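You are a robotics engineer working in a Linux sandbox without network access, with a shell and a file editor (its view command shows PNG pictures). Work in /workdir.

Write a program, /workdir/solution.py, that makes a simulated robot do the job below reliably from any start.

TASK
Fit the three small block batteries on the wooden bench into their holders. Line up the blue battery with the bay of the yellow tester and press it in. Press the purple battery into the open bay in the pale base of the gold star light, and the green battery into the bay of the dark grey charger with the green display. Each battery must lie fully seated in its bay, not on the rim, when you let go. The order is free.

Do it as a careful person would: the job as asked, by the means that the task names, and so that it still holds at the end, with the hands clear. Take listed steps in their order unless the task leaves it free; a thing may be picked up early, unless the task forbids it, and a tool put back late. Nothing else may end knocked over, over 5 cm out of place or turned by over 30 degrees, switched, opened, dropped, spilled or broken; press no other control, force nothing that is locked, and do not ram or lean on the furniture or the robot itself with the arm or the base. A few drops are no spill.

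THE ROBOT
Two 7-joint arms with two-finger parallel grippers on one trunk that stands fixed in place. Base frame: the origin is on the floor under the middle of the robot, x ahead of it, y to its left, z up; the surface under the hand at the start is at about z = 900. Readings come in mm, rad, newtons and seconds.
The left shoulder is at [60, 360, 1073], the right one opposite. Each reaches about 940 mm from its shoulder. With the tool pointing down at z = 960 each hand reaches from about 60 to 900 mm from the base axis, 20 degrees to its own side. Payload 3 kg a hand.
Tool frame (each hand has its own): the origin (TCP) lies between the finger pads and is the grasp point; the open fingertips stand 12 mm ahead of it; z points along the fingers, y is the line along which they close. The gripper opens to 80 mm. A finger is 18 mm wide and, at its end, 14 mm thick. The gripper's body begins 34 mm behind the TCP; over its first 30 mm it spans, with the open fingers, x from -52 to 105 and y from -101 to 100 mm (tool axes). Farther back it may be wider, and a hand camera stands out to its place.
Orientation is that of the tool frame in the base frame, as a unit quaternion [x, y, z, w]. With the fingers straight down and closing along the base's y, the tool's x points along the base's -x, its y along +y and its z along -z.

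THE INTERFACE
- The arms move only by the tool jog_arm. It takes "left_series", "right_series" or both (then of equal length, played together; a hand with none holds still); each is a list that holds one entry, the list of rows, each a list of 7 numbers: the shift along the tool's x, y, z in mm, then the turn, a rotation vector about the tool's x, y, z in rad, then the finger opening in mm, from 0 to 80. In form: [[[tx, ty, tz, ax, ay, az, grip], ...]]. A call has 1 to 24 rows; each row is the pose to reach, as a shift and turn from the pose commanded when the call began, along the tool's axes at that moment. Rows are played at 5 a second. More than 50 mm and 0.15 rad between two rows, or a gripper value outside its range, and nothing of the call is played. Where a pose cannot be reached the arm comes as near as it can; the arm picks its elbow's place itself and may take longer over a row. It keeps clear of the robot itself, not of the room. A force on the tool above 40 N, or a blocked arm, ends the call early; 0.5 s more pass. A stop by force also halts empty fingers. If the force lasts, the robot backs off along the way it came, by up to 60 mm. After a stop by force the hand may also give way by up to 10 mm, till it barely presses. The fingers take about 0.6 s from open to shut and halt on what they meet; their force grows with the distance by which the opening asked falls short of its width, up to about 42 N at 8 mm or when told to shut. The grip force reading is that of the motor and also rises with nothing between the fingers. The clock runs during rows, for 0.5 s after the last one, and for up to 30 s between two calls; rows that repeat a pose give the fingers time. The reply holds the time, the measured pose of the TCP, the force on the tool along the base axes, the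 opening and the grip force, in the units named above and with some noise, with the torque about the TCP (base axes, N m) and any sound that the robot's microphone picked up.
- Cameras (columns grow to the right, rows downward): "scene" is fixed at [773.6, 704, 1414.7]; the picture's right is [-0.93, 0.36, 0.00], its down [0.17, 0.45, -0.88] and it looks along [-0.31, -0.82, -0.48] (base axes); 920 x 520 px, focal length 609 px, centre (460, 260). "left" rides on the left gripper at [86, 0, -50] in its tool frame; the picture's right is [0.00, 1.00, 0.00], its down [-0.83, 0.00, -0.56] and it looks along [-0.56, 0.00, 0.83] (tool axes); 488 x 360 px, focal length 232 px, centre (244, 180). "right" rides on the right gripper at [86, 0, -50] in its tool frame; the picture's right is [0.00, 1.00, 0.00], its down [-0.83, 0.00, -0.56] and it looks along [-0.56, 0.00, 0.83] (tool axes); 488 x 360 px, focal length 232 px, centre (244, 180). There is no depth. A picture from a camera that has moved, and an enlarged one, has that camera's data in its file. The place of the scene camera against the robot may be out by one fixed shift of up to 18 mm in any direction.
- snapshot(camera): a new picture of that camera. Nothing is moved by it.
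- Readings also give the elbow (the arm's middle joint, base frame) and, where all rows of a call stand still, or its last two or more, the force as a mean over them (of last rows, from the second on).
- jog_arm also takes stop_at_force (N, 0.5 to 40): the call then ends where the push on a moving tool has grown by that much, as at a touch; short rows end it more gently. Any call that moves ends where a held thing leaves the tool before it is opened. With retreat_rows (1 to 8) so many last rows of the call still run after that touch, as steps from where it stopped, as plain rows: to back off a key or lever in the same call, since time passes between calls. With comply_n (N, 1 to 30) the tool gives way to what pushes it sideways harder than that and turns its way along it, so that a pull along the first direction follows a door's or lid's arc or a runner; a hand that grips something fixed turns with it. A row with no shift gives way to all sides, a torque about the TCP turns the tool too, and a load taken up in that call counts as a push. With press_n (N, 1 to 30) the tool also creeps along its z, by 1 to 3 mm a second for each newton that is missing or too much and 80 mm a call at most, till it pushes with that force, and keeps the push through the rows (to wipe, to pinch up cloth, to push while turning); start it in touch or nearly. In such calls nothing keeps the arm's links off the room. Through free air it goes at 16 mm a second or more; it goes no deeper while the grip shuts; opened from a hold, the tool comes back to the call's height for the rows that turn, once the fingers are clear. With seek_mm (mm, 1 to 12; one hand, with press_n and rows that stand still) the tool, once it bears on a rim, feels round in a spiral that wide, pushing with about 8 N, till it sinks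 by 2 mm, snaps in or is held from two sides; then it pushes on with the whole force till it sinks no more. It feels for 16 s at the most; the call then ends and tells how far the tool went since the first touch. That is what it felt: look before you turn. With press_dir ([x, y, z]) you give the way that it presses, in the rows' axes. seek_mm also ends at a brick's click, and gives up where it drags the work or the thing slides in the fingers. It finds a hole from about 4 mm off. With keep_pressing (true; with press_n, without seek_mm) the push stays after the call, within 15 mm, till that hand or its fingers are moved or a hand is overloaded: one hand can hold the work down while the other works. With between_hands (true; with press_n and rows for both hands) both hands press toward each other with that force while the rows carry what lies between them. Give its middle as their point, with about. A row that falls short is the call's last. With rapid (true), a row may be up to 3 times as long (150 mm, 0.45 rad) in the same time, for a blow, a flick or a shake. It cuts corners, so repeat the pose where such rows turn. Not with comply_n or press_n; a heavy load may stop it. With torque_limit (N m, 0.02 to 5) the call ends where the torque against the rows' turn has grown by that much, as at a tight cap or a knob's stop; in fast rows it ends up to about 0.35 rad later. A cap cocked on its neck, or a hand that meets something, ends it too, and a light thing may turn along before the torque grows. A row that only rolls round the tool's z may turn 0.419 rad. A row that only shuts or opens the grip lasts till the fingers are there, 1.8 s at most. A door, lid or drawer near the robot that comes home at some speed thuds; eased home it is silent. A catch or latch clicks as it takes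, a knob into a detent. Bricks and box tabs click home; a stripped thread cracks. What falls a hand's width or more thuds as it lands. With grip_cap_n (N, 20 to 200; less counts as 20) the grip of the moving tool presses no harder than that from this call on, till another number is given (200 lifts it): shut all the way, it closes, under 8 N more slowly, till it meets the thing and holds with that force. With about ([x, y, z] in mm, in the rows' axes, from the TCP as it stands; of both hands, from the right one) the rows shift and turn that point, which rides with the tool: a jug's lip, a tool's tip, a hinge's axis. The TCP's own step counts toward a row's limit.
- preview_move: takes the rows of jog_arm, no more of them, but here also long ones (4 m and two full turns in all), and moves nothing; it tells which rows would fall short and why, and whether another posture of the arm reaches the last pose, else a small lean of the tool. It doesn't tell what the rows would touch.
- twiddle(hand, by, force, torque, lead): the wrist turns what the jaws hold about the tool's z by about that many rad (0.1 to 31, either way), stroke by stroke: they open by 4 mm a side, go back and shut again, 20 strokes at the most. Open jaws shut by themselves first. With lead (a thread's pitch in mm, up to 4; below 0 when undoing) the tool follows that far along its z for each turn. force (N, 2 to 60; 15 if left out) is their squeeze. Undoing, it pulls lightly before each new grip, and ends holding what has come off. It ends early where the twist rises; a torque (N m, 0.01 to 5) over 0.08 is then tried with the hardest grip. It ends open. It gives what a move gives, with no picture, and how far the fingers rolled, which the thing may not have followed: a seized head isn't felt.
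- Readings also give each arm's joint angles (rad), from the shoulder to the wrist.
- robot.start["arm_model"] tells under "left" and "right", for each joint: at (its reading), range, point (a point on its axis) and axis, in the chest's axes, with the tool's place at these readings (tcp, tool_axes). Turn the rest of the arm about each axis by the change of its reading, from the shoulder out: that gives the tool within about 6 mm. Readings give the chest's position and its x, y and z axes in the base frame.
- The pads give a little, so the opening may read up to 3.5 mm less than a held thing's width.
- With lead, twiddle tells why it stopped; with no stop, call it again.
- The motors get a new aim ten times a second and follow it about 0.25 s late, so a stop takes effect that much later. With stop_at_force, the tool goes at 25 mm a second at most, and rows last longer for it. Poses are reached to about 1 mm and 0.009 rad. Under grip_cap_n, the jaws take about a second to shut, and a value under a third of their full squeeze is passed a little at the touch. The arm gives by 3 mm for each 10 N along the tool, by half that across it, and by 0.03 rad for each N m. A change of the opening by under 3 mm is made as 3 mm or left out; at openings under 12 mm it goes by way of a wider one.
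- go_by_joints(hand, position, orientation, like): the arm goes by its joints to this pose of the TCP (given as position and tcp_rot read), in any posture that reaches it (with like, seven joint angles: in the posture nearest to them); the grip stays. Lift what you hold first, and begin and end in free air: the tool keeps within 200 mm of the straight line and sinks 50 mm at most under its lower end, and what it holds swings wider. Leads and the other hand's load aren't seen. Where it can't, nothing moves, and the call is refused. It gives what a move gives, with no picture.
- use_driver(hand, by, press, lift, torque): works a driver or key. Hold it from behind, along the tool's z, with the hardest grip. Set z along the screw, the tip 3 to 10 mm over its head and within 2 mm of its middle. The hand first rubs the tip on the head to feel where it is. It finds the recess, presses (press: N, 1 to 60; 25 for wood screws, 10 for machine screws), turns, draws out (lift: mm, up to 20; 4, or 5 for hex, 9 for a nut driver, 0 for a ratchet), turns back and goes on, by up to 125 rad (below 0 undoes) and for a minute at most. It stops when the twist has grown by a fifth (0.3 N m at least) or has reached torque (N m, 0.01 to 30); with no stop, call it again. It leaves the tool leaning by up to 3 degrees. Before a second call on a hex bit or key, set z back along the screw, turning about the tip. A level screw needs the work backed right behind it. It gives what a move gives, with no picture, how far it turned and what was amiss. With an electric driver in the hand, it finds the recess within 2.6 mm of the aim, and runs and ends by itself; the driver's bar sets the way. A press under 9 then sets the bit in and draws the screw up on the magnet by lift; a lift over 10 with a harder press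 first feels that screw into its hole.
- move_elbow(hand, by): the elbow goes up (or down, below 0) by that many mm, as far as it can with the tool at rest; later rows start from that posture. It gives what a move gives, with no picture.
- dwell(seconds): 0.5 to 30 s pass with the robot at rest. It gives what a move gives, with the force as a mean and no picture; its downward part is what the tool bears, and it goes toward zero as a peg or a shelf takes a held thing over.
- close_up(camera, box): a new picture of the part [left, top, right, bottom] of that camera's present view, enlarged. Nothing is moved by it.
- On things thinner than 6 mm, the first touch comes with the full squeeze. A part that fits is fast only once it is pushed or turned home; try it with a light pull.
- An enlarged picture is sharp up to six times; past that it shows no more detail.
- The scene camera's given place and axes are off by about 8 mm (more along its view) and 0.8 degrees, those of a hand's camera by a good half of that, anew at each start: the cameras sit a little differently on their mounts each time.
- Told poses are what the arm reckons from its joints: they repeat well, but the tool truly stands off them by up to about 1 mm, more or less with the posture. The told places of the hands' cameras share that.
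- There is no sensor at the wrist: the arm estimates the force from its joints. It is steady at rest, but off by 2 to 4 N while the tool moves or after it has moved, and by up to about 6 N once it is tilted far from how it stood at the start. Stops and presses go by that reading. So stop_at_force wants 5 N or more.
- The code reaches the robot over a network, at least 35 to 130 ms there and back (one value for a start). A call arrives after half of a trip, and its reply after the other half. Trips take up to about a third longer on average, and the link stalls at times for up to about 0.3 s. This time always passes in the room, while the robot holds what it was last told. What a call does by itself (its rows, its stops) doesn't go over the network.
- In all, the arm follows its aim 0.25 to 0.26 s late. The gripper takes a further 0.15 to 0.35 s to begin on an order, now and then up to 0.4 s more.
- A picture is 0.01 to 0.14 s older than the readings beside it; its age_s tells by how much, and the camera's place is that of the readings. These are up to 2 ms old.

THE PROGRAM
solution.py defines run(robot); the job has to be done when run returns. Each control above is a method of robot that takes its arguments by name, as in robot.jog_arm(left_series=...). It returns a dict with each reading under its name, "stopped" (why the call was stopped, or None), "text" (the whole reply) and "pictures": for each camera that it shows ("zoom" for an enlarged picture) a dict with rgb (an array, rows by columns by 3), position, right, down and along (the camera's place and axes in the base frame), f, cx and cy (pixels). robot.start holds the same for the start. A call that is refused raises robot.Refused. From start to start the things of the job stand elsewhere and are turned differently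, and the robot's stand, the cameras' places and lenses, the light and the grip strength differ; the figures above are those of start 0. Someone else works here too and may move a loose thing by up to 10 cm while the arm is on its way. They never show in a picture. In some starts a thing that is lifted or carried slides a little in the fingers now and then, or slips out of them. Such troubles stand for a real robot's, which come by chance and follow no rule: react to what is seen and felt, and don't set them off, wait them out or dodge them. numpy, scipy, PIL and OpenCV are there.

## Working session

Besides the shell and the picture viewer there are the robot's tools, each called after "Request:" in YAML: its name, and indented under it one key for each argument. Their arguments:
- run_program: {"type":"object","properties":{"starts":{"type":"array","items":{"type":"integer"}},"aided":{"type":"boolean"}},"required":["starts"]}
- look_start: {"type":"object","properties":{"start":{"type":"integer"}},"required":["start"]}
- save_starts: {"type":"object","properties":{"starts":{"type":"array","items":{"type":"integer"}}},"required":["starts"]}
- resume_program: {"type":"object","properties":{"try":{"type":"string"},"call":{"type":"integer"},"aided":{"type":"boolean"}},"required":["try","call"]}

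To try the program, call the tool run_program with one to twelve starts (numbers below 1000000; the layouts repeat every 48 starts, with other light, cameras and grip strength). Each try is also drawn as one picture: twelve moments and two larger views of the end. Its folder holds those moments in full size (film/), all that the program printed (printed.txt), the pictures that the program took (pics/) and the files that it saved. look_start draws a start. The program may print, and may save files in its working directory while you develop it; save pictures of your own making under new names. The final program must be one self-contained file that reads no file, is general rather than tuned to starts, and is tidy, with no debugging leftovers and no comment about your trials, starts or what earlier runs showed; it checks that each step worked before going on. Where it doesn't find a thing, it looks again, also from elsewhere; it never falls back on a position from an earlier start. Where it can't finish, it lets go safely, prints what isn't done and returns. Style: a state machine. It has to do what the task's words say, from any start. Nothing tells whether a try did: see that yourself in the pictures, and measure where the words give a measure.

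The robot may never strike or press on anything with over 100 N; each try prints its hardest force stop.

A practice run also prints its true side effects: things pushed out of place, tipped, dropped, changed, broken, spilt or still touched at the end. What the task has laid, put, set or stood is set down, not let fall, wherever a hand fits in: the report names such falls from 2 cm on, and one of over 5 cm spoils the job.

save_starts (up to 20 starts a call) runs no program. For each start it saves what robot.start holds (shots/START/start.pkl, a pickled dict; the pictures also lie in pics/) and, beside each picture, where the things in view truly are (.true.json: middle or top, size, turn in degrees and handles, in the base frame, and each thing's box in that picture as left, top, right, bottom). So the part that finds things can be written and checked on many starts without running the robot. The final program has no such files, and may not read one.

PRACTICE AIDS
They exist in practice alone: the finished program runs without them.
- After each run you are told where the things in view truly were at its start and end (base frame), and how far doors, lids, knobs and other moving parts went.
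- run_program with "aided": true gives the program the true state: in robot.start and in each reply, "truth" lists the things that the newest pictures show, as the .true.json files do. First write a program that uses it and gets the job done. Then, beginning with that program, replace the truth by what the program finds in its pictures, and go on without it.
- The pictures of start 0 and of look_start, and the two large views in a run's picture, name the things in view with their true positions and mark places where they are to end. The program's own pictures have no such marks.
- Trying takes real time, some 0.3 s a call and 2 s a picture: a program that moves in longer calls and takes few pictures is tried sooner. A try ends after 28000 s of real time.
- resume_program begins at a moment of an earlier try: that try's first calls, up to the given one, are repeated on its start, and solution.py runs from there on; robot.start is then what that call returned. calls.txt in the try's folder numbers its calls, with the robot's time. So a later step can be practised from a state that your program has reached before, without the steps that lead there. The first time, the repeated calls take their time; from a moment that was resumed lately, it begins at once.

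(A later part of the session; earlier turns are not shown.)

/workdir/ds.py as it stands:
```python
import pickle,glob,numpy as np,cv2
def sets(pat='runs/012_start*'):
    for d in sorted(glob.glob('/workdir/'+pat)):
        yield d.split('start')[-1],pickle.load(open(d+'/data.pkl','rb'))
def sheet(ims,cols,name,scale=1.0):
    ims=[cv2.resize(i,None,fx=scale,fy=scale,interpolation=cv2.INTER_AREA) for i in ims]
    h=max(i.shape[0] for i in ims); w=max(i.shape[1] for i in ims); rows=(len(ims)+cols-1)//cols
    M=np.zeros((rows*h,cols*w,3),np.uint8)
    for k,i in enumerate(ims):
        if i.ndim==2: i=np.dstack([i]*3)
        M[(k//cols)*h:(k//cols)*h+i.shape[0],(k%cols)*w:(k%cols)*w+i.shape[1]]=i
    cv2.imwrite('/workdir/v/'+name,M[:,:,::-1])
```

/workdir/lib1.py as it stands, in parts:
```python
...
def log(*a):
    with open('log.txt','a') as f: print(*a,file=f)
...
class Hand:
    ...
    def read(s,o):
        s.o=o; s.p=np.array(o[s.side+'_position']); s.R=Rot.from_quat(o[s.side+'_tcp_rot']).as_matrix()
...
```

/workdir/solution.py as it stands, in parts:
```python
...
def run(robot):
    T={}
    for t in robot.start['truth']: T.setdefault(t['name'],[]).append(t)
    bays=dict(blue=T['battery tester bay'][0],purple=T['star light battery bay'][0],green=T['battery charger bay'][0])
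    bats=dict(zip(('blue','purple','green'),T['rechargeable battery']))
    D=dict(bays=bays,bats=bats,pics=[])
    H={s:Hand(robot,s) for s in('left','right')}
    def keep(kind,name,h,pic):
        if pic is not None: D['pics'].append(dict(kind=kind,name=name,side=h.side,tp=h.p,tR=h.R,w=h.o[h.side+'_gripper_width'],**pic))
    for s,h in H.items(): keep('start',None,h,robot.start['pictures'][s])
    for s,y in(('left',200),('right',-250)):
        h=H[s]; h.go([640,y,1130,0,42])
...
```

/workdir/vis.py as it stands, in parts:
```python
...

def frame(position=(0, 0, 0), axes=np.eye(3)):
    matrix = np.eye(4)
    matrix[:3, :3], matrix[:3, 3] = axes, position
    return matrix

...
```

View /workdir/v/a.png

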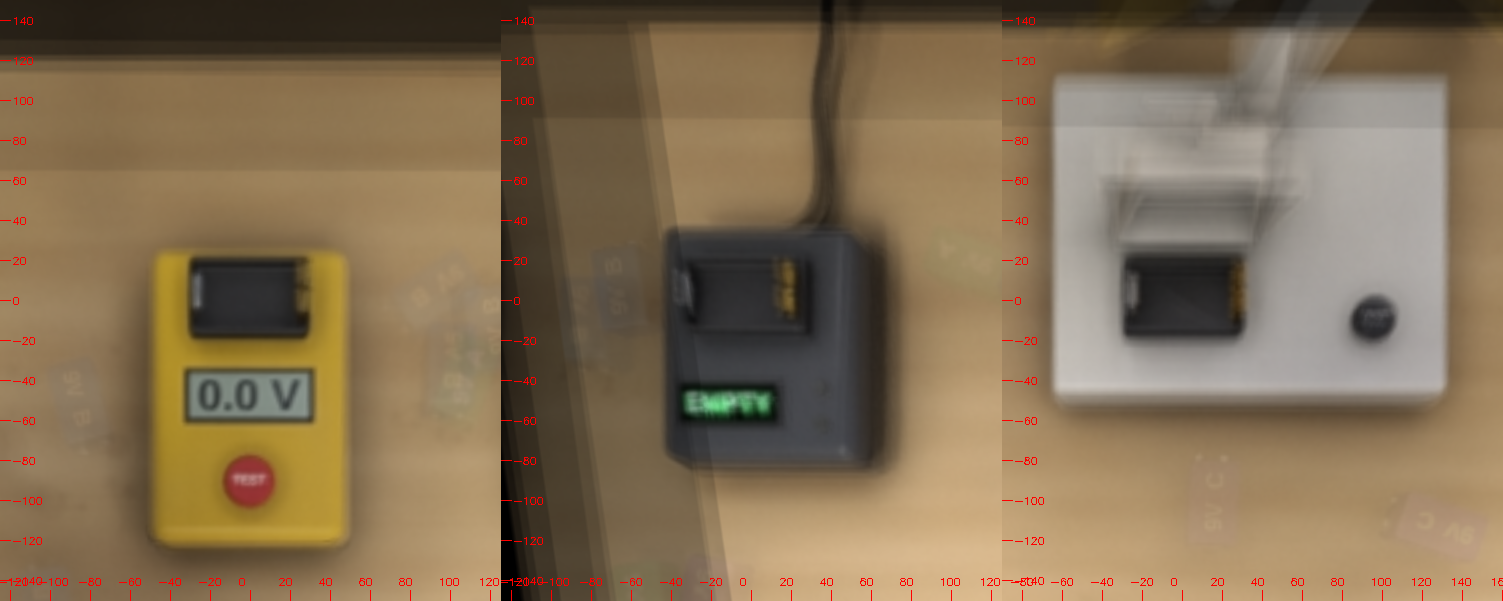

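```bash
cd /workdir && cp solution.py collect.py
cat > p1_vision.py <<'E'
"""Fit the blue, purple and green block batteries into the bays of their holders.

A state machine (Job) takes one battery at a time.  The hand cameras are calibrated on the
finger pads and then place batteries and bays by fitting their edges.  A battery goes into its
bay held high up by its ends, so that the fingers stay above the rim; one that does not lie
right for that grip is first laid out in front of its holder.

Lengths are in mm and angles in degrees.  A pose is a 4 x 4 matrix.  A battery's x points to its
terminals and its z out of its label.  A bay's origin is the middle of its floor, its x points to
the brass contacts and its y to the back of the holder.
"""
from collections import Counter, namedtuple
from itertools import product

import cv2
import numpy as np
from numpy.linalg import inv, norm
from scipy.ndimage import gaussian_filter1d, map_coordinates
from scipy.optimize import least_squares
from scipy.spatial.transform import Rotation

BENCH = 900.0
BODY = np.array([43.1, 25.5, 16.5])     # a battery without its terminals
ROUNDING = 2.3                          # of the body's edges
TERMINALS = 4.0                         # how far they stand out
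CORNERS = np.array(list(product((-0.5, 0.5), repeat=3)))

# A battery's paint: range of hue, least saturation, and a mix of R, G, B in which it stands out.
Paint = namedtuple('Paint', 'hues saturation mix')
PAINTS = {'blue': Paint((204, 238), 0.38, (-1, 0, 1)),
          'green': Paint((88, 160), 0.27, (-1, 1, 0)),
          'purple': Paint((245, 310), 0.27, (0, -1, 1))}

# A holder: the height of its bay's floor over the bench, its look from above as patches
# (x0, x1, y0, y1, RGB), and its solid parts as blocks (x0, x1, y0, y1, top), in the bay's frame.
Holder = namedtuple('Holder', 'name floor patches blocks')
WOOD, BLACK = (170, 140, 100), (45, 45, 46)
BAY_PATCH, BAY_BLOCK = (-29, 29, -18, 18, BLACK), (-29, 29, -18, 18, 11.5)
DISPLAY = (-11, -52, 0)                 # of the charger; it is as green as the battery
HOLDERS = {
    'blue': Holder('yellow tester', 30.7,
                   [(-49, 49, -121, 27, (185, 150, 50)), BAY_PATCH,
                    (-32, 32, -61, -34, (100, 112, 105)), (-11, 11, -102, -80, (160, 60, 60))],
                   [(-50, 50, -120, 30, -0.7), BAY_BLOCK, (-14, 14, -105, -77, 5)]),
    'green': Holder('charger', 32.7,
                    [(-50, 50, -81, 38, (66, 68, 72)), BAY_PATCH, (-34, 12, -60, -44, (45, 100, 60))],
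                    [(-50, 50, -80, 40, -0.7), BAY_BLOCK]),
    'purple': Holder('star light', 22.7,
                     [(-65, 133, -47, 75, (175, 172, 166)), BAY_PATCH, (86, 105, -19, 0, BLACK)],
                     [(-65, 135, -45, 115, -0.7), BAY_BLOCK, (83, 107, -22, 2, 5),
                      (-39, 39, 24, 48, 64), (-108, 178, 58, 115, 330)])}


# ---------------------------------------------------------------- poses

def frame(position=(0, 0, 0), axes=np.eye(3)):
    pose = np.eye(4)
    pose[:3, :3], pose[:3, 3] = axes, position
    return pose


def step(six):
    """The pose of a shift and a rotation vector (in rad)."""
    return frame(six[:3], Rotation.from_rotvec(six[3:]).as_matrix())


def step_between(start, end):
    change = inv(start) @ end
    return np.r_[change[:3, 3], Rotation.from_matrix(change[:3, :3]).as_rotvec()]


def turn(axis, angle):
    return frame(axes=Rotation.from_euler(axis, angle, degrees=True).as_matrix())


def level(position, yaw):
    return frame(position) @ turn('z', yaw)


def place(pose, points):
    """Points given in a pose's frame (or in those of a stack of poses), seen from outside."""
    points = np.asarray(points, float)
    origin = pose[..., :3, 3] if pose.ndim == 2 else pose[..., None, :3, 3]
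    return points @ np.swapaxes(pose[..., :3, :3], -1, -2) + origin


def heading(pose, axis=0):
    return np.degrees(np.arctan2(pose[1, axis], pose[0, axis]))


def slant(pose):
    """How far the pose's z leans from the upright."""
    return np.degrees(np.arccos(np.clip(pose[2, 2], -1, 1)))


def wrap(angle):
    return (angle + 180) % 360 - 180


# ---------------------------------------------------------------- pictures

CAMERA_MOUNT = frame((86, 0, -50), [[0, -0.8269, -0.5624], [1, 0, 0], [0, -0.5624, 0.8269]])


class Camera:
    """A pinhole camera at a pose."""

    def __init__(self, pose, picture):
        self.pose, self.eye = pose, pose[:3, 3]
        self.focal = picture['f']
        self.centre = np.array([picture['cx'], picture['cy']]) - 0.5

    def project(self, points):
        local = (points - self.eye) @ self.pose[:3, :3]
        return self.centre + self.focal * local[..., :2] / np.maximum(local[..., 2:], 1)

    def cast(self, pixel, height):
        """The point at that height which the pixel shows."""
        ray = self.pose[:3, :3] @ np.r_[(pixel - self.centre) / self.focal, 1]
        return self.eye + ray * (height - self.eye[2]) / min(ray[2], -0.1)

    def scale(self, point):
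        """Pixels to a mm at a point."""
        return self.focal / max((point - self.eye) @ self.pose[:3, 2], 1)


class View(Camera):
    """A picture of a hand camera that truly sits at `mount` on its tool."""

    def __init__(self, picture, mount):
        axes = Rotation.from_matrix(np.stack([picture[k] for k in ('right', 'down', 'along')], 1))
        self.tool = frame(picture['position'], axes.as_matrix()) @ inv(CAMERA_MOUNT)
        super().__init__(self.tool @ mount, picture)
        self.rgb = cv2.GaussianBlur(picture['rgb'].astype(np.float32), (0, 0), 0.7)
        self.brightness = np.log(self.rgb.mean(2) + 10)
        self.hsv = cv2.cvtColor(self.rgb / 255, cv2.COLOR_RGB2HSV)

    def painted(self, colour):
        hue, saturation, value = cv2.split(self.hsv)
        low, high = PAINTS[colour].hues
        return (hue > low) & (hue < high) & (saturation > 0.22) & (saturation * value > 0.06)

    def flatten(self, image, pose, half, pitch):
        """The image redrawn on the x-y plane of a pose: columns along x, rows along y."""
        xs, ys = (np.arange(-h, h + 1e-6, pitch) for h in half)
        grid = np.stack(np.broadcast_arrays(xs, ys[:, None], 0), -1)
        pixels = self.project(place(pose, grid)).astype(np.float32)
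        outside = np.median(image[::8, ::8], axis=(0, 1)).tolist()
        return cv2.remap(image, pixels, None, cv2.INTER_LINEAR, borderValue=outside)


def sample(image, pixels):
    return map_coordinates(image, [pixels[..., 1], pixels[..., 0]], order=1, cval=np.nan)


# An edge of a model is three rows: its two ends, and the direction to its brighter side.

def search_edges(view, image, edges, guess, ranges):
    """The step from the guess, out of a grid of steps, that has the edges most bright-on-dark."""
    steps = np.array(list(product(*ranges)), float)
    poses = np.tile(np.eye(4), (len(steps), 1, 1))
    poses[:, :3, :3], poses[:, :3, 3] = Rotation.from_rotvec(steps[:, 3:]).as_matrix(), steps[:, :3]
    poses = guess @ poses
    bright, dark = (sample(image, view.project(place(poses, edges[:, :2].mean(1) + side * edges[:, 2])))
                    for side in (1.2, -1.2))
    return poses[np.nan_to_num(np.clip(bright - dark, -0.2, 0.4)).sum(1).argmax()]


def trace_edges(view, image, edges, pose, reach):
    """Where, within `reach` pixels of each edge, the image rises most: pixel, normal, weight."""
    ends = view.project(place(pose, edges[:, :2]))
    along = ends[:, 1] - ends[:, 0]
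    normal = along[:, ::-1] * [1, -1] / (norm(along, axis=1, keepdims=True) + 1e-9)
    brighter = view.project(place(pose, edges[:, 0] + edges[:, 2])) - ends[:, 0]
    normal *= np.sign(np.sum(normal * brighter, axis=1, keepdims=True))
    offsets = np.arange(-reach - 2, reach + 2.01, 0.25)
    points = ends[:, :1] + np.linspace(0, 1, 9)[:, None] * along[:, None]
    profile = sample(image, points[:, :, None] + offsets[:, None] * normal[:, None, None]).mean(1)
    rise = 4 * np.nan_to_num(gaussian_filter1d(profile, 2.5, axis=1, order=1))[:, 8:-8]
    offsets = offsets[8:-8]
    best = (rise * (1 - 0.5 * (offsets / reach) ** 2)).argmax(1)
    weight = np.clip(rise[np.arange(len(edges)), best] / 0.025 - 1, 0, 1)
    return ends.mean(1) + offsets[best, None] * normal, normal, weight


def fit_edges(view, image, model, pose, guess, spread, reaches):
    """Move a pose till the edges that model(pose) gives lie on those of the image.

    `spread` says how far the result may be expected to differ from the guess (mm and rad), and
    `reaches` how far to look in each round.  Gives the pose and the share of edges that were met.
    """
    for reach in reaches:
        edges = model(pose)
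        middles = edges[:, :2].mean(1)
        reach = max(1.5, reach * view.scale(place(pose, middles.mean(0))))
        found, normal, weight = trace_edges(view, image, edges, pose, reach)

        def misfit(moved):
            return np.sum((view.project(place(moved, middles)) - found) * normal, axis=1) / reach

        def residuals(six):
            moved = pose @ step(six)
            error = 4 * weight * misfit(moved)
            return np.r_[np.sign(error) * np.sqrt(np.log1p(error ** 2)), step_between(guess, moved) / spread]

        best = least_squares(residuals, np.zeros(6), x_scale=[1, 1, 1, 0.02, 0.02, 0.02], max_nfev=15)
        pose = pose @ step(best.x)
    return pose, np.mean(weight * (np.abs(misfit(pose)) < 0.5))


# ---------------------------------------------------------------- the hand camera's true place

def pad_edges():
    """The outline of the two dark pads of the open gripper, in the frame of the camera's mount."""
    edges = np.array([[(8, 41.5, 10.5), (8, 47, 10.5), (0, 0, 1)],
                      [(8.75, 49.05, 8), (8.75, 49.05, 2), (0, 1, 0)],
                      [(8.75, 49.05, 2), (8.75, 49.05, -4), (0, 1, 0)],
                      [(6, 47, -6), (0, 47, -6), (0, 1, 0)],
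                      [(0, 47, -6), (-5.5, 47, -6), (0, 1, 0)],
                      [(-8.75, 41, -4.7), (-8.75, 44.5, -4.7), (0, 0, -1)],
                      [(-8.75, 40.05, -4), (-8.75, 40.05, -1), (0, -1, 0)]])
    edges = np.concatenate([edges, edges * [1, -1, 1]])
    edges[:, :2] -= CAMERA_MOUNT[:3, 3]
    return edges @ CAMERA_MOUNT[:3, :3]


def calibrate(picture):
    """The camera's true pose on the tool, from a picture of the open fingers; None if unclear."""
    view, edges = View(picture, CAMERA_MOUNT), pad_edges()
    shifts = np.arange(-12, 12.1), np.arange(-12, 12.1), np.arange(-20, 20.1, 2)
    pose = search_edges(view, view.brightness, edges, view.pose, (*shifts, [0], [0], [0]))
    pose, met = fit_edges(view, view.brightness, lambda _: edges, pose, view.pose,
                          [4, 4, 6, 0.007, 0.007, 0.007], (2.5, 1.2, 0.7))
    return CAMERA_MOUNT @ inv(pose) @ view.pose if met > 0.75 else None


# ---------------------------------------------------------------- holders

def tints(rgb):
    red, green, blue = cv2.split(np.log(np.float32(rgb) + 12))
    return cv2.merge([(red + green + blue) / 3, (red + green) / 2 - blue, red - green])


def find_holder(view, colour):
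    """The rough pose of the bay for that colour of battery in a wide view, and how well it matches."""
    holder, pitch, half = HOLDERS[colour], 3, 330
    low = np.array(holder.patches[0][0:4:2]) - 18
    high = np.array(holder.patches[0][1:4:2]) + 18
    drawing = np.full((*(high - low)[::-1], 3), WOOD, np.float32)
    for x0, x1, y0, y1, rgb in holder.patches:
        drawing[y0 - low[1]:y1 - low[1], x0 - low[0]:x1 - low[0]] = rgb
    template = tints(cv2.blur(drawing, (5, 5))[::pitch, ::pitch])
    image = tints(np.where(view.painted(colour)[..., None] & (colour != 'green'), BLACK, view.rgb))
    image = cv2.GaussianBlur(image, (0, 0), 1)
    middle = view.cast(view.centre, BENCH + holder.floor)

    def match(yaw):
        pose = level(middle, yaw)
        scores = cv2.matchTemplate(view.flatten(image, pose, (half, half), pitch), template, cv2.TM_CCOEFF_NORMED)
        _, score, _, corner = cv2.minMaxLoc(scores)
        return score, yaw, pose @ frame((*(np.array(corner) * pitch - half - low), 0))

    _, rough, _ = max(map(match, range(-180, 180, 10)))
    score, _, pose = max(map(match, range(rough - 6, rough + 7, 2)))
    return pose, score


def metal_edges():
    """The outlines of a bay's two brass contacts and of its steel clip."""
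    edges = []
    for x0, x1, y0, y1, z in ((24.3, 26.8, 1.3, 11.3, 11.3), (24.3, 26.8, -11.3, -1.3, 11.3),
                              (-25.7, -23.4, -7.8, 7.8, 9.0)):
        cuts = np.linspace(y0 + 1, y1 - 1, int((y1 - y0) / 3.9) + 1)
        for x, inward in ((x0, 1), (x1, -1)):
            edges += [[(x, a, z), (x, b, z), (inward, 0, 0)] for a, b in zip(cuts, cuts[1:])]
        for y, inward in ((y0, 1), (y1, -1)):
            edges += [[(x0 + 0.6, y, z), (x1 - 0.6, y, z), (0, inward, 0)]]
    return np.array(edges)


def fit_bay(view, guess):
    """The pose of an empty bay that lies within about 10 mm of the guess, or None."""
    edges, shifts = metal_edges(), np.arange(-10, 10.1, 0.8)
    pose = search_edges(view, view.brightness, edges, guess,
                        (shifts, shifts, (-5, 0, 5), [0], [0], np.radians(np.arange(-9, 10, 3))))
    pose, met = fit_edges(view, view.brightness, lambda _: edges, pose, guess,
                          [20, 20, 3, 0.002, 0.002, 0.3], (1.5, 0.9, 0.6))
    return level(pose[:3, 3], heading(pose)) if met > 0.65 else None


# ---------------------------------------------------------------- batteries

def spot_battery(view, colour, charger):
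    """The rough pose of a battery anywhere in a view and its outline's misfit in mm, or None."""
    mask = view.painted(colour)
    outlines, _ = cv2.findContours(mask.astype(np.uint8), cv2.RETR_EXTERNAL, cv2.CHAIN_APPROX_SIMPLE)
    angles = np.radians(np.arange(0, 180, 15))
    across = np.array([np.cos(angles), np.sin(angles)])
    turns = np.array([turn('z', yaw) @ lie for yaw in range(0, 180, 6)
                      for lie in (frame(), turn('x', 90), turn('y', -90))])
    shapes = place(turns, CORNERS * (BODY - ROUNDING * 0.8))
    half_heights = np.abs(turns[:, 2, :3]) @ BODY / 2
    found = []
    for hull in (cv2.convexHull(outline)[:, 0] for outline in outlines if cv2.contourArea(outline) > 30):
        moments = cv2.moments(hull)
        pixel = np.array([moments['m10'], moments['m01']]) / moments['m00']
        area = moments['m00'] / view.scale(view.cast(pixel, BENCH + 10)) ** 2
        inside = cv2.fillConvexPoly(np.zeros(mask.shape, np.uint8), hull, 1) & mask
        if not 200 < area < 4000 or np.median(view.hsv[inside > 0, 1]) < PAINTS[colour].saturation:
            continue
        if charger is not None and area < 900 * (1 + 0.3 * view.scale(charger[:3, 3]) / view.scale(view.cast(pixel, BENCH + 10)) - 0.3) and \
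                norm(view.cast(pixel, charger[2, 3]) - place(charger, DISPLAY)) < 25:
            continue
        for ground in (0, 15, 30, 45):
            centres = np.array([view.cast(pixel, BENCH + ground + half) for half in half_heights])
            widths = np.ptp(view.project(shapes + centres[:, None]) @ across, axis=1)
            errors = np.sqrt(np.mean((widths - np.ptp(hull @ across, axis=0) - 0.5) ** 2, axis=1))
            errors = errors / view.scale(centres[0]) + ground / 60 + (half_heights - BODY[2] / 2) / 30
            best = errors.argmin()
            found.append((frame(centres[best]) @ turns[best], errors[best]))
    return min(found, key=lambda sighting: sighting[1], default=None)


def silhouette(view, pose):
    """The edges that bound a battery at a pose in that view."""
    core, eye, edges = BODY / 2 - ROUNDING, place(inv(pose), view.eye), []
    for index, signs in product(range(3), product((-1, 1), repeat=2)):
        axis, corner = np.eye(3)[index], np.insert(signs, index, 0)
        sight = eye - corner * core
        out = np.cross(axis, sight / norm(sight))
        if norm(out) > 0.5 and np.prod((out * corner)[corner != 0]) >= 0:
            out *= np.sign(out @ corner) / norm(out)
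            cuts = np.linspace(-core[index], core[index], int(core[index] / 3) + 1)
            cuts = cuts[:, None] * axis + corner * core + ROUNDING * out
            edges += [(a, b, -out) for a, b in zip(cuts, cuts[1:])]
    return np.array(edges)


def fit_battery(view, colour, guess, spread):
    """The pose of a battery that lies within a few mm of the guess, or None."""
    mask = view.painted(colour)
    if mask.sum() < 100:
        return None
    image = view.rgb @ np.float32(PAINTS[colour].mix)
    pose, met = fit_edges(view, image / np.median(image[mask]), lambda pose: silhouette(view, pose),
                          guess, guess, spread, (6, 3, 1.5, 0.8))
    return pose if met > 0.7 else None


def read_label(view, pose):
    """+1 if the face on the pose's +z bears the label, reading along +x; -1 if against; else 0."""
    face = view.flatten(view.rgb.min(2), pose @ frame((0, 0, BODY[2] / 2)), (17, 6), 0.5)
    ink = (face > 1.35 * np.percentile(face, 30))[4:-4].mean(0)
    first, back, ahead, last = (ink[34 + 2 * x0:34 + 2 * x1].mean() for x0, x1 in ((-14, -8), (-6, -2), (2, 6), (8, 14)))
    return int(np.sign(back - ahead)) if min(first, last, abs(back - ahead)) > 0.15 else 0
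E
cat > t10.py <<'E'
from ds import *
from p1_vision import *
import time
np.set_printoptions(precision=2,suppress=True,linewidth=190)
S=list(sets()); M={}; STALE=(('50','green'),('71','green'),('73','blue'))
for s,D in S:
    for p in D['pics']:
        if p['kind']=='survey': M[s,p['side']]=calibrate(p)
def baypose(D,c): b=D['bays'][c]; return level([*b['top'][:2],b['top'][2]+.7],b['yaw'])
def batpose(D,c): b=D['bats'][c]; return level([*b['centre'][:2],908.25],b['yaw'])@frame((-1.8,0,0))
#MAIN
t=time.time()
for s,D in S:
    out=[]
    for p in D['pics']:
        if p['kind']=='survey':
            v=View(p,M[s,p['side']])
            for c in HOLDERS:
                q,sc=find_holder(v,c); e=step_between(baypose(D,c),q)
                out.append('%s%s %.2f (%3d %3d %4d)'%(p['side'][0],c[0],sc,e[0],e[1],np.degrees(e[5])))
    print(s,' | '.join(out))
print(time.time()-t)
R={}
for s,D in S:
    for p in D['pics']:
        if p['kind'] in('bay','farbay'):
            v=View(p,M[s,p['side']]); g=baypose(D,p['name']); q=fit_bay(v,g@step(np.r_[4,-5,0,0,0,.07]))
            if q is None: print('fail',s,p['kind'],p['name']); continue
            e=step_between(g,q); R.setdefault((p['kind'],p['name']),[]).append([*e[:3],np.degrees(e[5])])
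for k in R: print(k,len(R[k]),np.mean(R[k],0),np.std(R[k],0))
E
python t10.py
```

```text
50 lb 0.84 ( -2   0    0) | lg 0.72 (-18  -2   -2) | lp 0.44 (-679 -267 -158) | rb 0.45 (491 -10    1) | rg 0.75 (  8  -1    0) | rp 0.74 ( -1   3   -2)
53 lb 0.83 (  0   1    0) | lg 0.71 (-15   0   -2) | lp 0.46 (-503 -328  179) | rb 0.46 (492 -10    0) | rg 0.75 ( 10  -1    0) | rp 0.75 (  1   1    0)
56 lb 0.84 (  0   0    0) | lg 0.81 ( -7  -2    0) | lp 0.46 (-318 -262  -40) | rb 0.45 (498  -9    3) | rg 0.72 ( 21   0    7) | rp 0.75 (  1   0    0)
59 lb 0.84 ( -2  -3    0) | lg 0.78 (-16  -5    0) | lp 0.46 (-454 -332 -178) | rb 0.44 (497 -14    0) | rg 0.73 ( 15  -4    0) | rp 0.77 (  0  -2    0)
62 lb 0.85 ( -2   1    0) | lg 0.72 (-17   0   -2) | lp 0.52 (-683 -217 -162) | rb 0.45 (494  -5    0) | rg 0.77 ( 10   3    1) | rp 0.76 (  0   3    0)
64 lb 0.84 (  1   0    0) | lg 0.79 ( -6  -2    0) | lp 0.46 (-403 -330  179) | rb 0.45 (496  -9    0) | rg 0.68 ( 12   2    5) | rp 0.75 (  0   3    0)
69 lb 0.83 ( -3   0    0) | lg 0.70 (-20   0    0) | lp 0.50 (-694 -229  174) | rb 0.45 (494  -4    1) | rg 0.76 (  9   4    1) | rp 0.76 (  0   4    0)Traceback (most recent call last):
  File "/workdir/t10.py", line 17, in <module>
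    v=View(p,M[s,p['side']])
  File "/workdir/p1_vision.py", line 133, in __init__
    super().__init__(self.tool @ mount, picture)
                     ~~~~~~~~~~^~~~~~~
ValueError: matmul: Input operand 1 does not have enough dimensions (has 0, gufunc core with signature (n?,k),(k,m?)->(n?,m?) requires 1)
```

```bash
cd /workdir && cat > t11.py <<'E'
exec(open('t10.py').read().split('#MAIN')[0])
print([k for k in M if M[k] is None]); ims=[]
for s,D in S:
  for p in D['pics']:
    if p['kind']=='survey':
      view, edges = View(p, CAMERA_MOUNT), pad_edges()
      shifts = np.arange(-12, 12.1), np.arange(-12, 12.1), np.arange(-20, 20.1, 2)
      pose0 = search_edges(view, view.brightness, edges, view.pose, (*shifts, [0], [0], [0]))
      pose, met = fit_edges(view, view.brightness, lambda _: edges, pose0, view.pose,[4, 4, 6, 0.007, 0.007, 0.007], (2.5, 1.2, 0.7))
      print(s,p['side'][0],step_between(view.pose,pose0)[:3],step_between(view.pose,pose)[:3],round(met,2),end=' || ' if p['side']=='left' else '\n')
      if met<.8:
        im=cv2.resize(p['rgb'][220:],None,fx=3,fy=3)
        for e in edges: cv2.polylines(im,[((view.project(place(pose,e[:2]))-[0,220]+.5)*3).astype(np.int32)],False,(255,0,0))
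        ims.append(im)
sheet(ims,1,'a.png')
E
python t11.py
```

```text
[('71', 'right')]
50 l [2. 2. 0.] [2.17 2.34 1.37] 1.0 || 50 r [ 1. -5. -0.] [ 0.49 -4.59  0.71] 1.0
53 l [-1.  0. -6.] [-0.88  0.24 -6.23] 1.0 || 53 r [ -3.   4. -10.] [-3.    3.5  -9.63] 0.86
56 l [-4.  0.  4.] [-3.18  0.26  4.82] 1.0 || 56 r [ 0. -0. -6.] [-0.24  0.71 -4.9 ] 1.0
59 l [ 0.  3. 10.] [ 0.83  3.05 10.54] 1.0 || 59 r [-3.  0.  2.] [-2.7   0.25  1.54] 1.0
62 l [-1.  2.  4.] [-1.68  2.54  3.9 ] 1.0 || 62 r [ 1. -1.  2.] [ 1.17 -1.24  1.72] 1.0
64 l [0. 0. 0.] [0.7  0.53 0.98] 1.0 || 64 r [0. 0. 0.] [-0.23  0.23  0.11] 1.0
69 l [  4.  -4. -12.] [  3.98  -3.15 -11.35] 1.0 || 69 r [-1.  4. -8.] [-1.31  3.11 -8.65] 1.0
71 l [ -3.   2. -10.] [-3.02  1.08 -9.75] 1.0 || 71 r [ 4. -2.  2.] [ 3.52 -1.26  2.5 ] 0.72
73 l [ 2.  3. -2.] [ 2.08  3.38 -1.57] 1.0 || 73 r [-2.  1.  8.] [-2.08  1.53  8.2 ] 1.0
81 l [-5. -1. -4.] [-4.71 -0.33 -3.99] 1.0 || 81 r [-1. -4.  2.] [-0.81 -3.88  2.39] 1.0
87 l [ 2.  7. -6.] [ 2.72  6.7  -5.43] 1.0 || 87 r [-5. -2.  6.] [-4.74 -1.26  6.41] 1.0
93 l [ 1. -0.  2.] [ 0.76 -0.06  1.7 ] 1.0 || 93 r [-3.  3. -4.] [-3.32  3.05 -3.64] 1.0
```

View /workdir/v/a.png

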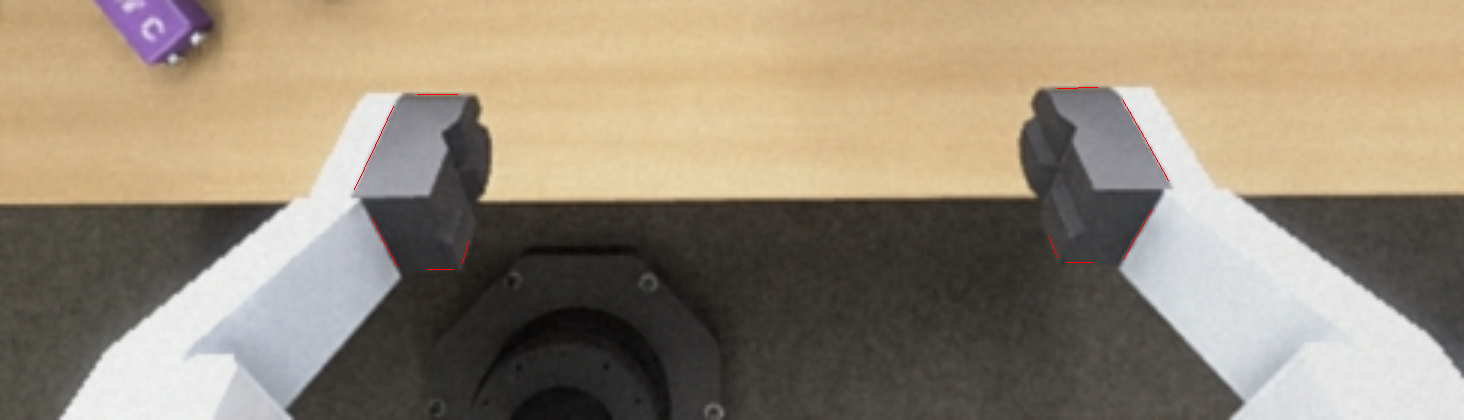

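```bash
cd /workdir && python - <<'E'
s=open('p1_vision.py').read()
a=s.index('def find_holder'); b=s.index('def metal_edges')
s=s[:a]+'''def find_holder(view, colour):
    """The rough pose of the bay for that colour of battery in a wide view, or None."""
    holder, pitch, half = HOLDERS[colour], 3, 330
    low = np.array(holder.patches[0][0:4:2]) - 30
    high = np.array(holder.patches[0][1:4:2]) + 30
    image = cv2.GaussianBlur(tints(view.rgb), (0, 0), 1)
    middle = view.cast(view.centre, BENCH + holder.floor)

    def match(yaw, sides=(0, 0)):
        drawing = np.full((*(high - low)[::-1], 3), WOOD, np.float32)
        for number, (x0, x1, y0, y1, rgb) in enumerate(holder.patches):
            for dx, dy in np.linspace((0, 0), sides, 1 if number else 4).astype(int) - low:
                drawing[y0 + dy:y1 + dy, x0 + dx:x1 + dx] = rgb
        template, plane = tints(cv2.blur(drawing, (5, 5))[::pitch, ::pitch]), level(middle, yaw)
        scores = cv2.matchTemplate(view.flatten(image, plane, (half, half), pitch), template, cv2.TM_CCOEFF_NORMED)
        _, score, _, corner = cv2.minMaxLoc(scores)
        return score, yaw, plane @ frame((*(np.array(corner) * pitch - half - low), 0))

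    _, rough, pose = max(match(yaw) for yaw in range(-180, 180, 10))
    eye = place(inv(pose), view.eye)
    sides = np.clip(eye[:2] * holder.floor / (eye[2] + holder.floor), -28, 28)
    score, _, pose = max(match(yaw, sides) for yaw in range(rough - 10, rough + 11, 2))
    return pose if score > 0.62 else None


'''+s[b:]
s=s.replace("if met > 0.75 else None","if met > 0.65 else None")
open('p1_vision.py','w').write(s)
s=open('t10.py').read()
s=s.replace("q,sc=find_holder(v,c); e=","q=find_holder(v,c); sc=0\n                if q is None: continue\n                e=")
open('t10.py','w').write(s)
E
python t10.py
```

```text
50 lb 0.00 (  0   0   -2) | lg 0.00 ( -4   0   -4) | rg 0.00 (  1   4    1) | rp 0.00 ( -1   6   -2)
53 lb 0.00 (  0   1    0) | lg 0.00 ( -3   2   -2) | rg 0.00 (  1   4    3) | rp 0.00 (  0   7   -2)
56 lb 0.00 ( -1   1    1) | lg 0.00 ( -4   3    0) | rg 0.00 ( 12   4   11) | rp 0.00 (  1   5    0)
59 lb 0.00 ( -2   0    0) | lg 0.00 ( -6   0   -2) | rg 0.00 (  6   0    3) | rp 0.00 (  2   2   -2)
62 lb 0.00 ( -2   1    0) | lg 0.00 ( -7   2    0) | rg 0.00 (  3   6    1) | rp 0.00 (  3   6    0)
64 lb 0.00 (  1   0    0) | lg 0.00 ( -3   0    0) | rg 0.00 (  5   7   11) | rp 0.00 (  0   6    0)
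69 lb 0.00 ( -3   2    1) | lg 0.00 ( -4   4   -6) | rg 0.00 (  3   7    1) | rp 0.00 (  3   6   -2)
71 lb 0.00 (  0   0    0) | lg 0.00 ( -4   1    0) | rg 0.00 (  8   3    0) | rp 0.00 (  2   8    0)
73 lb 0.00 (  0   2    0) | lg 0.00 ( -1   1   -2) | rg 0.00 (  1   2    3) | rp 0.00 (  0   6    0)
81 lb 0.00 ( -1   0    0) | lg 0.00 ( -2   1   -2) | rg 0.00 (  7   6   11) | rp 0.00 (  0   7   -2)
87 lb 0.00 (  0   1    1) | lg 0.00 (  1   3   -8) | rg 0.00 ( -4   2    9) | rp 0.00 (  2   2    0)
93 lb 0.00 ( -2   0    0) | lg 0.00 ( -2   0   -2) | rg 0.00 ( 11   1   11) | rp 0.00 (  0   3   -2)
28.994028568267822
('farbay', 'blue') 12 [-0.9  -3.86  5.63  0.67] [1.15 0.94 1.14 0.28]
('farbay', 'purple') 12 [-1.76 -4.14  6.53  0.63] [1.28 1.61 1.48 0.14]
('farbay', 'green') 12 [-0.81 -2.42  4.26  0.7 ] [3.89 2.26 3.25 0.19]
('bay', 'blue') 12 [-0.2  -0.5   2.09  0.15] [0.65 0.7  0.68 0.18]
('bay', 'green') 12 [-0.15 -0.51  2.36  0.11] [0.61 0.67 0.53 0.11]
('bay', 'purple') 12 [-0.15 -0.71  2.43  0.21] [0.67 0.61 0.57 0.08]
```

```bash
cd /workdir && cat > t12.py <<'E'
exec(open('t10.py').read().split('#MAIN')[0])
import p1_vision as V
E=metal_edges(); mid=E[:,:2].mean(1)
for kind in('bay','farbay'):
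    A=[];W=[]
    for s,D in S:
        for p in D['pics']:
            if p['kind']==kind:
                v=View(p,M[s,p['side']]); g=baypose(D,p['name'])
                q=search_edges(v,v.brightness,E,g,(np.arange(-4,4,.4),np.arange(-4,4,.4),[0],[0],[0],[0]))
                q,met=fit_edges(v,v.brightness,lambda _:E,q,g,[20,20,.01,1e-4,1e-4,1e-4],(1.5,1))
                sc=v.scale(q[:3,3]+[0,0,10]); f,n,w=trace_edges(v,v.brightness,E,q,1.3*sc)
                P=np.array([place(inv(g),v.cast(a,g[2,3]+z)) for a,z in zip(f,mid[:,2])]); e=step_between(g,q)
                A.append(np.sum((P-mid-e[:3])*np.abs(E[:,2]),1)); W.append([*e[:2],met])
    print(kind,np.mean(W,0),np.std(W,0))
    A=np.array(A); pos=np.sum(mid*np.abs(E[:,2]),1)
    print(' '.join('%s%.1f>%.2f(%.2f)'%('xy'[int(abs(e[2,1]))],p0,p0+m,sd) for e,p0,m,sd in zip(E,pos,np.median(A,0),A.std(0))))
E
python t12.py
```

```text
bay [-0.34 -0.15  0.75] [0.68 0.73 0.13]
x24.3>24.69(0.23) x24.3>24.65(0.23) x26.8>27.56(0.23) x26.8>27.59(0.23) y1.3>1.35(0.11) y11.3>11.79(0.12) x24.3>24.62(0.23) x24.3>24.69(0.23) x26.8>27.57(0.21) x26.8>27.56(0.22) y-11.3>-11.64(0.11) y-1.3>-1.16(0.09) x-25.7>-26.00(0.22) x-25.7>-26.03(0.22) x-25.7>-25.99(0.22) x-25.7>-25.99(0.23) x-23.4>-23.48(0.15) x-23.4>-23.49(0.15) x-23.4>-23.50(0.15) x-23.4>-23.52(0.16) y-7.8>-7.94(0.10) y7.8>7.79(0.10)
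farbay [-0.79 -0.22  0.68] [1.25 1.59 0.14]
x24.3>24.87(0.48) x24.3>24.82(0.49) x26.8>27.50(0.42) x26.8>27.45(0.40) y1.3>1.47(0.38) y11.3>11.83(0.31) x24.3>24.87(0.49) x24.3>24.87(0.49) x26.8>27.50(0.44) x26.8>27.61(0.41) y-11.3>-11.47(0.10) y-1.3>-1.11(0.33) x-25.7>-25.87(0.27) x-25.7>-25.87(0.27) x-25.7>-25.90(0.26) x-25.7>-25.94(0.25) x-23.4>-23.45(0.34) x-23.4>-23.46(0.34) x-23.4>-23.46(0.34) x-23.4>-23.47(0.34) y-7.8>-8.33(0.26) y7.8>7.55(0.24)
```

```bash
cd /workdir && python - <<'E'
s=open('p1_vision.py').read()
s=s.replace("""((24.3, 26.8, 1.3, 11.3, 11.3), (24.3, 26.8, -11.3, -1.3, 11.3),
                              (-25.7, -23.4, -7.8, 7.8, 9.0))""","""((24.65, 27.55, 1.25, 11.7, 11.3), (24.65, 27.55, -11.7, -1.25, 11.3),
                              (-26.2, -23.7, -7.9, 7.9, 8.0))""")
a=s.index("        if charger is not None and area"); b=s.index("        for ground in")
s=s[:a]+"""        if charger is not None and area < 1100 and norm(view.cast(pixel, charger[2, 3]) - place(charger, DISPLAY)) < 20:
            continue
"""+s[b:]
open('p1_vision.py','w').write(s)
E
cat > t13.py <<'E'
exec(open('t10.py').read().split('#MAIN')[0])
R={}
for s,D in S:
    for p in D['pics']:
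        v=View(p,M[s,p['side']])
        if p['kind'] in('bay','farbay'):
            g=baypose(D,p['name']); q=fit_bay(v,g@step(np.r_[4,-5,0,0,0,.07]))
            if q is None: print('fail',s,p['kind'],p['name']); continue
            e=step_between(g,q); R.setdefault((p['kind'],p['name']),[]).append([*e[:3],np.degrees(e[5])])
        if p['kind'] in('bat','farbat') and (s,p['name']) not in STALE:
            g=batpose(D,p['name']); t=time.time(); r=spot_battery(v,p['name'],baypose(D,'green'))
            if r is None: print('unseen',s,p['kind'],p['name']); continue
            q=fit_battery(v,p['name'],r[0],[20,20,10,.02,.02,.3])
            if q is None: print('nofit',s,p['kind'],p['name'],round(r[1],2)); continue
            d=read_label(v,q)
            if d<0: q=q@turn('z',180)
            e=step_between(g,q)
            if d==0 or abs(e[5])>.05 or norm(e[:3])>6 or r[1]>1.2: print('odd',s,p['kind'],p['name'],d,e,round(r[1],2))
            else: R.setdefault((p['kind'],),[]).append([*(q-g)[:3,3],*np.degrees(e[3:]),r[1],time.time()-t])
        if p['kind'] in('survey','start'):
            for c in PAINTS:
                r=spot_battery(v,c,baypose(D,'green')); g=batpose(D,c); uv=v.project(g[:3,3]); inview=0<uv[0]<488 and 0<uv[1]<360
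                if r is not None:
                    e=norm((r[0]-g)[:2,3]); R.setdefault((p['kind'],),[]).append([e,r[1]])
                    if e>12: print('far off',s,p['kind'],p['side'],c,round(e),round(r[1],1))
                elif inview: print('missed',s,p['kind'],p['side'],c,uv.round())
for k in R: print(k,len(R[k]),np.mean(R[k],0),np.std(R[k],0))
E
python t13.py
```

```text
far off 50 survey left blue 16 3.5
far off 50 survey right purple 16 25.7
odd 50 farbat blue 1 [13.87  3.71 13.8   0.45 -1.53  0.62] 3.31
nofit 50 farbat purple 21.54
odd 50 bat blue 1 [-0.38  0.09 -0.03 -0.   -0.01 -0.01] 2.36
odd 50 bat purple 1 [-0.68 -0.37  0.47  0.   -0.    0.  ] 1.32
odd 53 farbat blue 1 [ 0.74 -1.11  2.33  0.01  0.01  0.  ] 2.08
odd 53 farbat green -1 [-1.16  0.73 -1.32 -0.   -0.   -0.02] 1.41
odd 53 bat blue 1 [-0.73  0.31 -0.3  -0.   -0.   -0.  ] 1.57
far off 56 start left blue 18 3.6
missed 56 survey left blue [ 89. 311.]
unseen 56 farbat blue
far off 59 start left green 15 16.7
far off 59 start right green 14 4.3
odd 59 farbat blue -1 [ -7.06  -3.86 -14.8   -0.02   0.     0.01] 1.71
odd 59 farbat purple 0 [ -2.07  10.06 -20.8    1.59  -0.02   0.01] 2.0
odd 59 farbat green 0 [ 3.06  7.74 27.81 -0.05  2.21  2.22] 1.57
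odd 59 bat green -1 [-1.92  0.93 -1.79  0.   -0.02  0.01] 1.67
far off 62 start left green 16 19.7
odd 62 farbat blue 1 [ 0.58  0.39  1.79  0.   -0.   -0.  ] 1.48
odd 62 farbat purple 1 [ 0.07 -1.65  1.45  0.   -0.01  0.01] 1.31
odd 62 bat blue 1 [-0.89  0.67 -1.01  0.    0.   -0.  ] 1.71
odd 62 bat green -1 [-0.43  0.52 -0.17 -0.   -0.    0.01] 1.45
nofit 64 farbat blue 15.18
nofit 64 farbat green 2.66
odd 64 bat blue 1 [-0.45  0.86 -0.17 -0.   -0.01 -0.  ] 3.12
odd 64 bat green 1 [-1.42  0.95 -0.79 -0.    0.    0.  ] 1.3
missed 69 survey left green [453. 339.]
missed 69 survey right green [ 75. 344.]
far off 69 survey right purple 14 13.2
nofit 69 farbat purple 11.84
unseen 69 farbat green
odd 69 bat blue -1 [-1.39  0.26 -0.19  0.   -0.01 -0.01] 2.64
odd 71 farbat purple -1 [-1.03  0.15  0.91  0.   -0.    0.  ] 4.38
odd 71 bat purple -1 [-0.55  0.74  1.12 -0.   -0.    0.  ] 1.45
far off 73 survey left green 16 24.9
odd 73 farbat purple 1 [  3.86  -2.54 -14.78  -0.03   0.01  -0.  ] 1.14
nofit 73 farbat green 2.73
odd 81 farbat purple 1 [ -4.29  -2.45 -14.24   0.04   0.     0.  ] 1.4
odd 81 bat purple 1 [-1.01 -0.16  0.09 -0.   -0.    0.  ] 1.81
missed 87 start right blue [356. 259.]
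odd 87 farbat purple 1 [-0.25  2.04 -1.63  0.   -0.    0.  ] 2.04
odd 87 farbat green 1 [-1.24  0.74 -0.23  0.01  0.   -0.  ] 2.41
far off 93 start left purple 14 20.8
missed 93 survey right purple [115. 311.]
unseen 93 farbat purple
odd 93 farbat green 1 [  5.48  -2.6  -14.14  -0.02   0.01  -0.01] 1.48
odd 93 bat green 1 [ 1.52 -0.05 -0.15  0.   -0.02 -0.01] 1.24
('start',) 53 [4.64 5.16] [4.02 4.04]
('survey',) 45 [3.64 4.77] [4.16 5.27]
('farbay', 'blue') 12 [-0.79 -0.95  1.31  0.08] [0.76 0.7  1.13 0.17]
('farbay', 'purple') 12 [-0.91 -1.08  1.53  0.09] [0.81 1.45 1.37 0.09]
('farbay', 'green') 12 [-0.47 -0.45  1.12  0.16] [1.39 1.27 1.36 0.15]
('bay', 'blue') 12 [-0.39 -0.04  0.05 -0.01] [0.66 0.7  0.77 0.15]
('bay', 'green') 12 [-0.36 -0.01  0.31 -0.02] [0.62 0.7  0.54 0.08]
('bay', 'purple') 12 [-0.34 -0.24  0.36  0.01] [0.68 0.62 0.59 0.08]
('farbat',) 11 [ 0.21  0.73 -0.46 -0.27 -0.35  0.09  0.97  0.05] [1.09 1.38 2.05 0.44 0.47 0.38 0.14 0.01]
('bat',) 13 [ 0.31 -0.18  0.26  0.04 -0.17  0.01  1.01  0.04] [0.78 0.56 0.53 0.07 0.35 0.33 0.14 0.  ]
```

```bash
cd /workdir && cat > t14.py <<'E'
exec(open('t10.py').read().split('#MAIN')[0])
L=[('59','farbat','blue'),('59','farbat','purple'),('59','farbat','green'),('64','farbat','green'),('64','bat','blue'),('71','farbat','purple'),('73','farbat','purple'),('73','farbat','green'),('81','farbat','purple'),('93','farbat','green'),('69','bat','blue'),('87','farbat','green')]
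ims=[]
for s,k,c in L:
    D=dict(S)[s]; p=[p for p in D['pics'] if p['kind']==k and p['name']==c][0]; v=View(p,M[s,p['side']])
    im=p['rgb'].copy(); m=v.painted(c); cv2.drawContours(im,cv2.findContours(m.astype(np.uint8),cv2.RETR_LIST,1)[0],-1,(255,255,0),1)
    r=spot_battery(v,c,None); q=fit_battery(v,c,r[0],[20,20,10,.02,.02,.3])
    for pose,col in((r[0],(255,0,0)),(q,(0,255,255))):
        if pose is not None:
            for e in silhouette(v,pose): cv2.polylines(im,[(v.project(place(pose,e[:2]))*16).astype(np.int32)],False,col,1,cv2.LINE_AA,4)
    u=np.clip(v.project(r[0][:3,3]).astype(int),(125,125),(363,235)); ims.append(im[u[1]-125:u[1]+125,u[0]-125:u[0]+125])
sheet(ims,6,'a.png')
E
python t14.py
```

```text
(no output)
```

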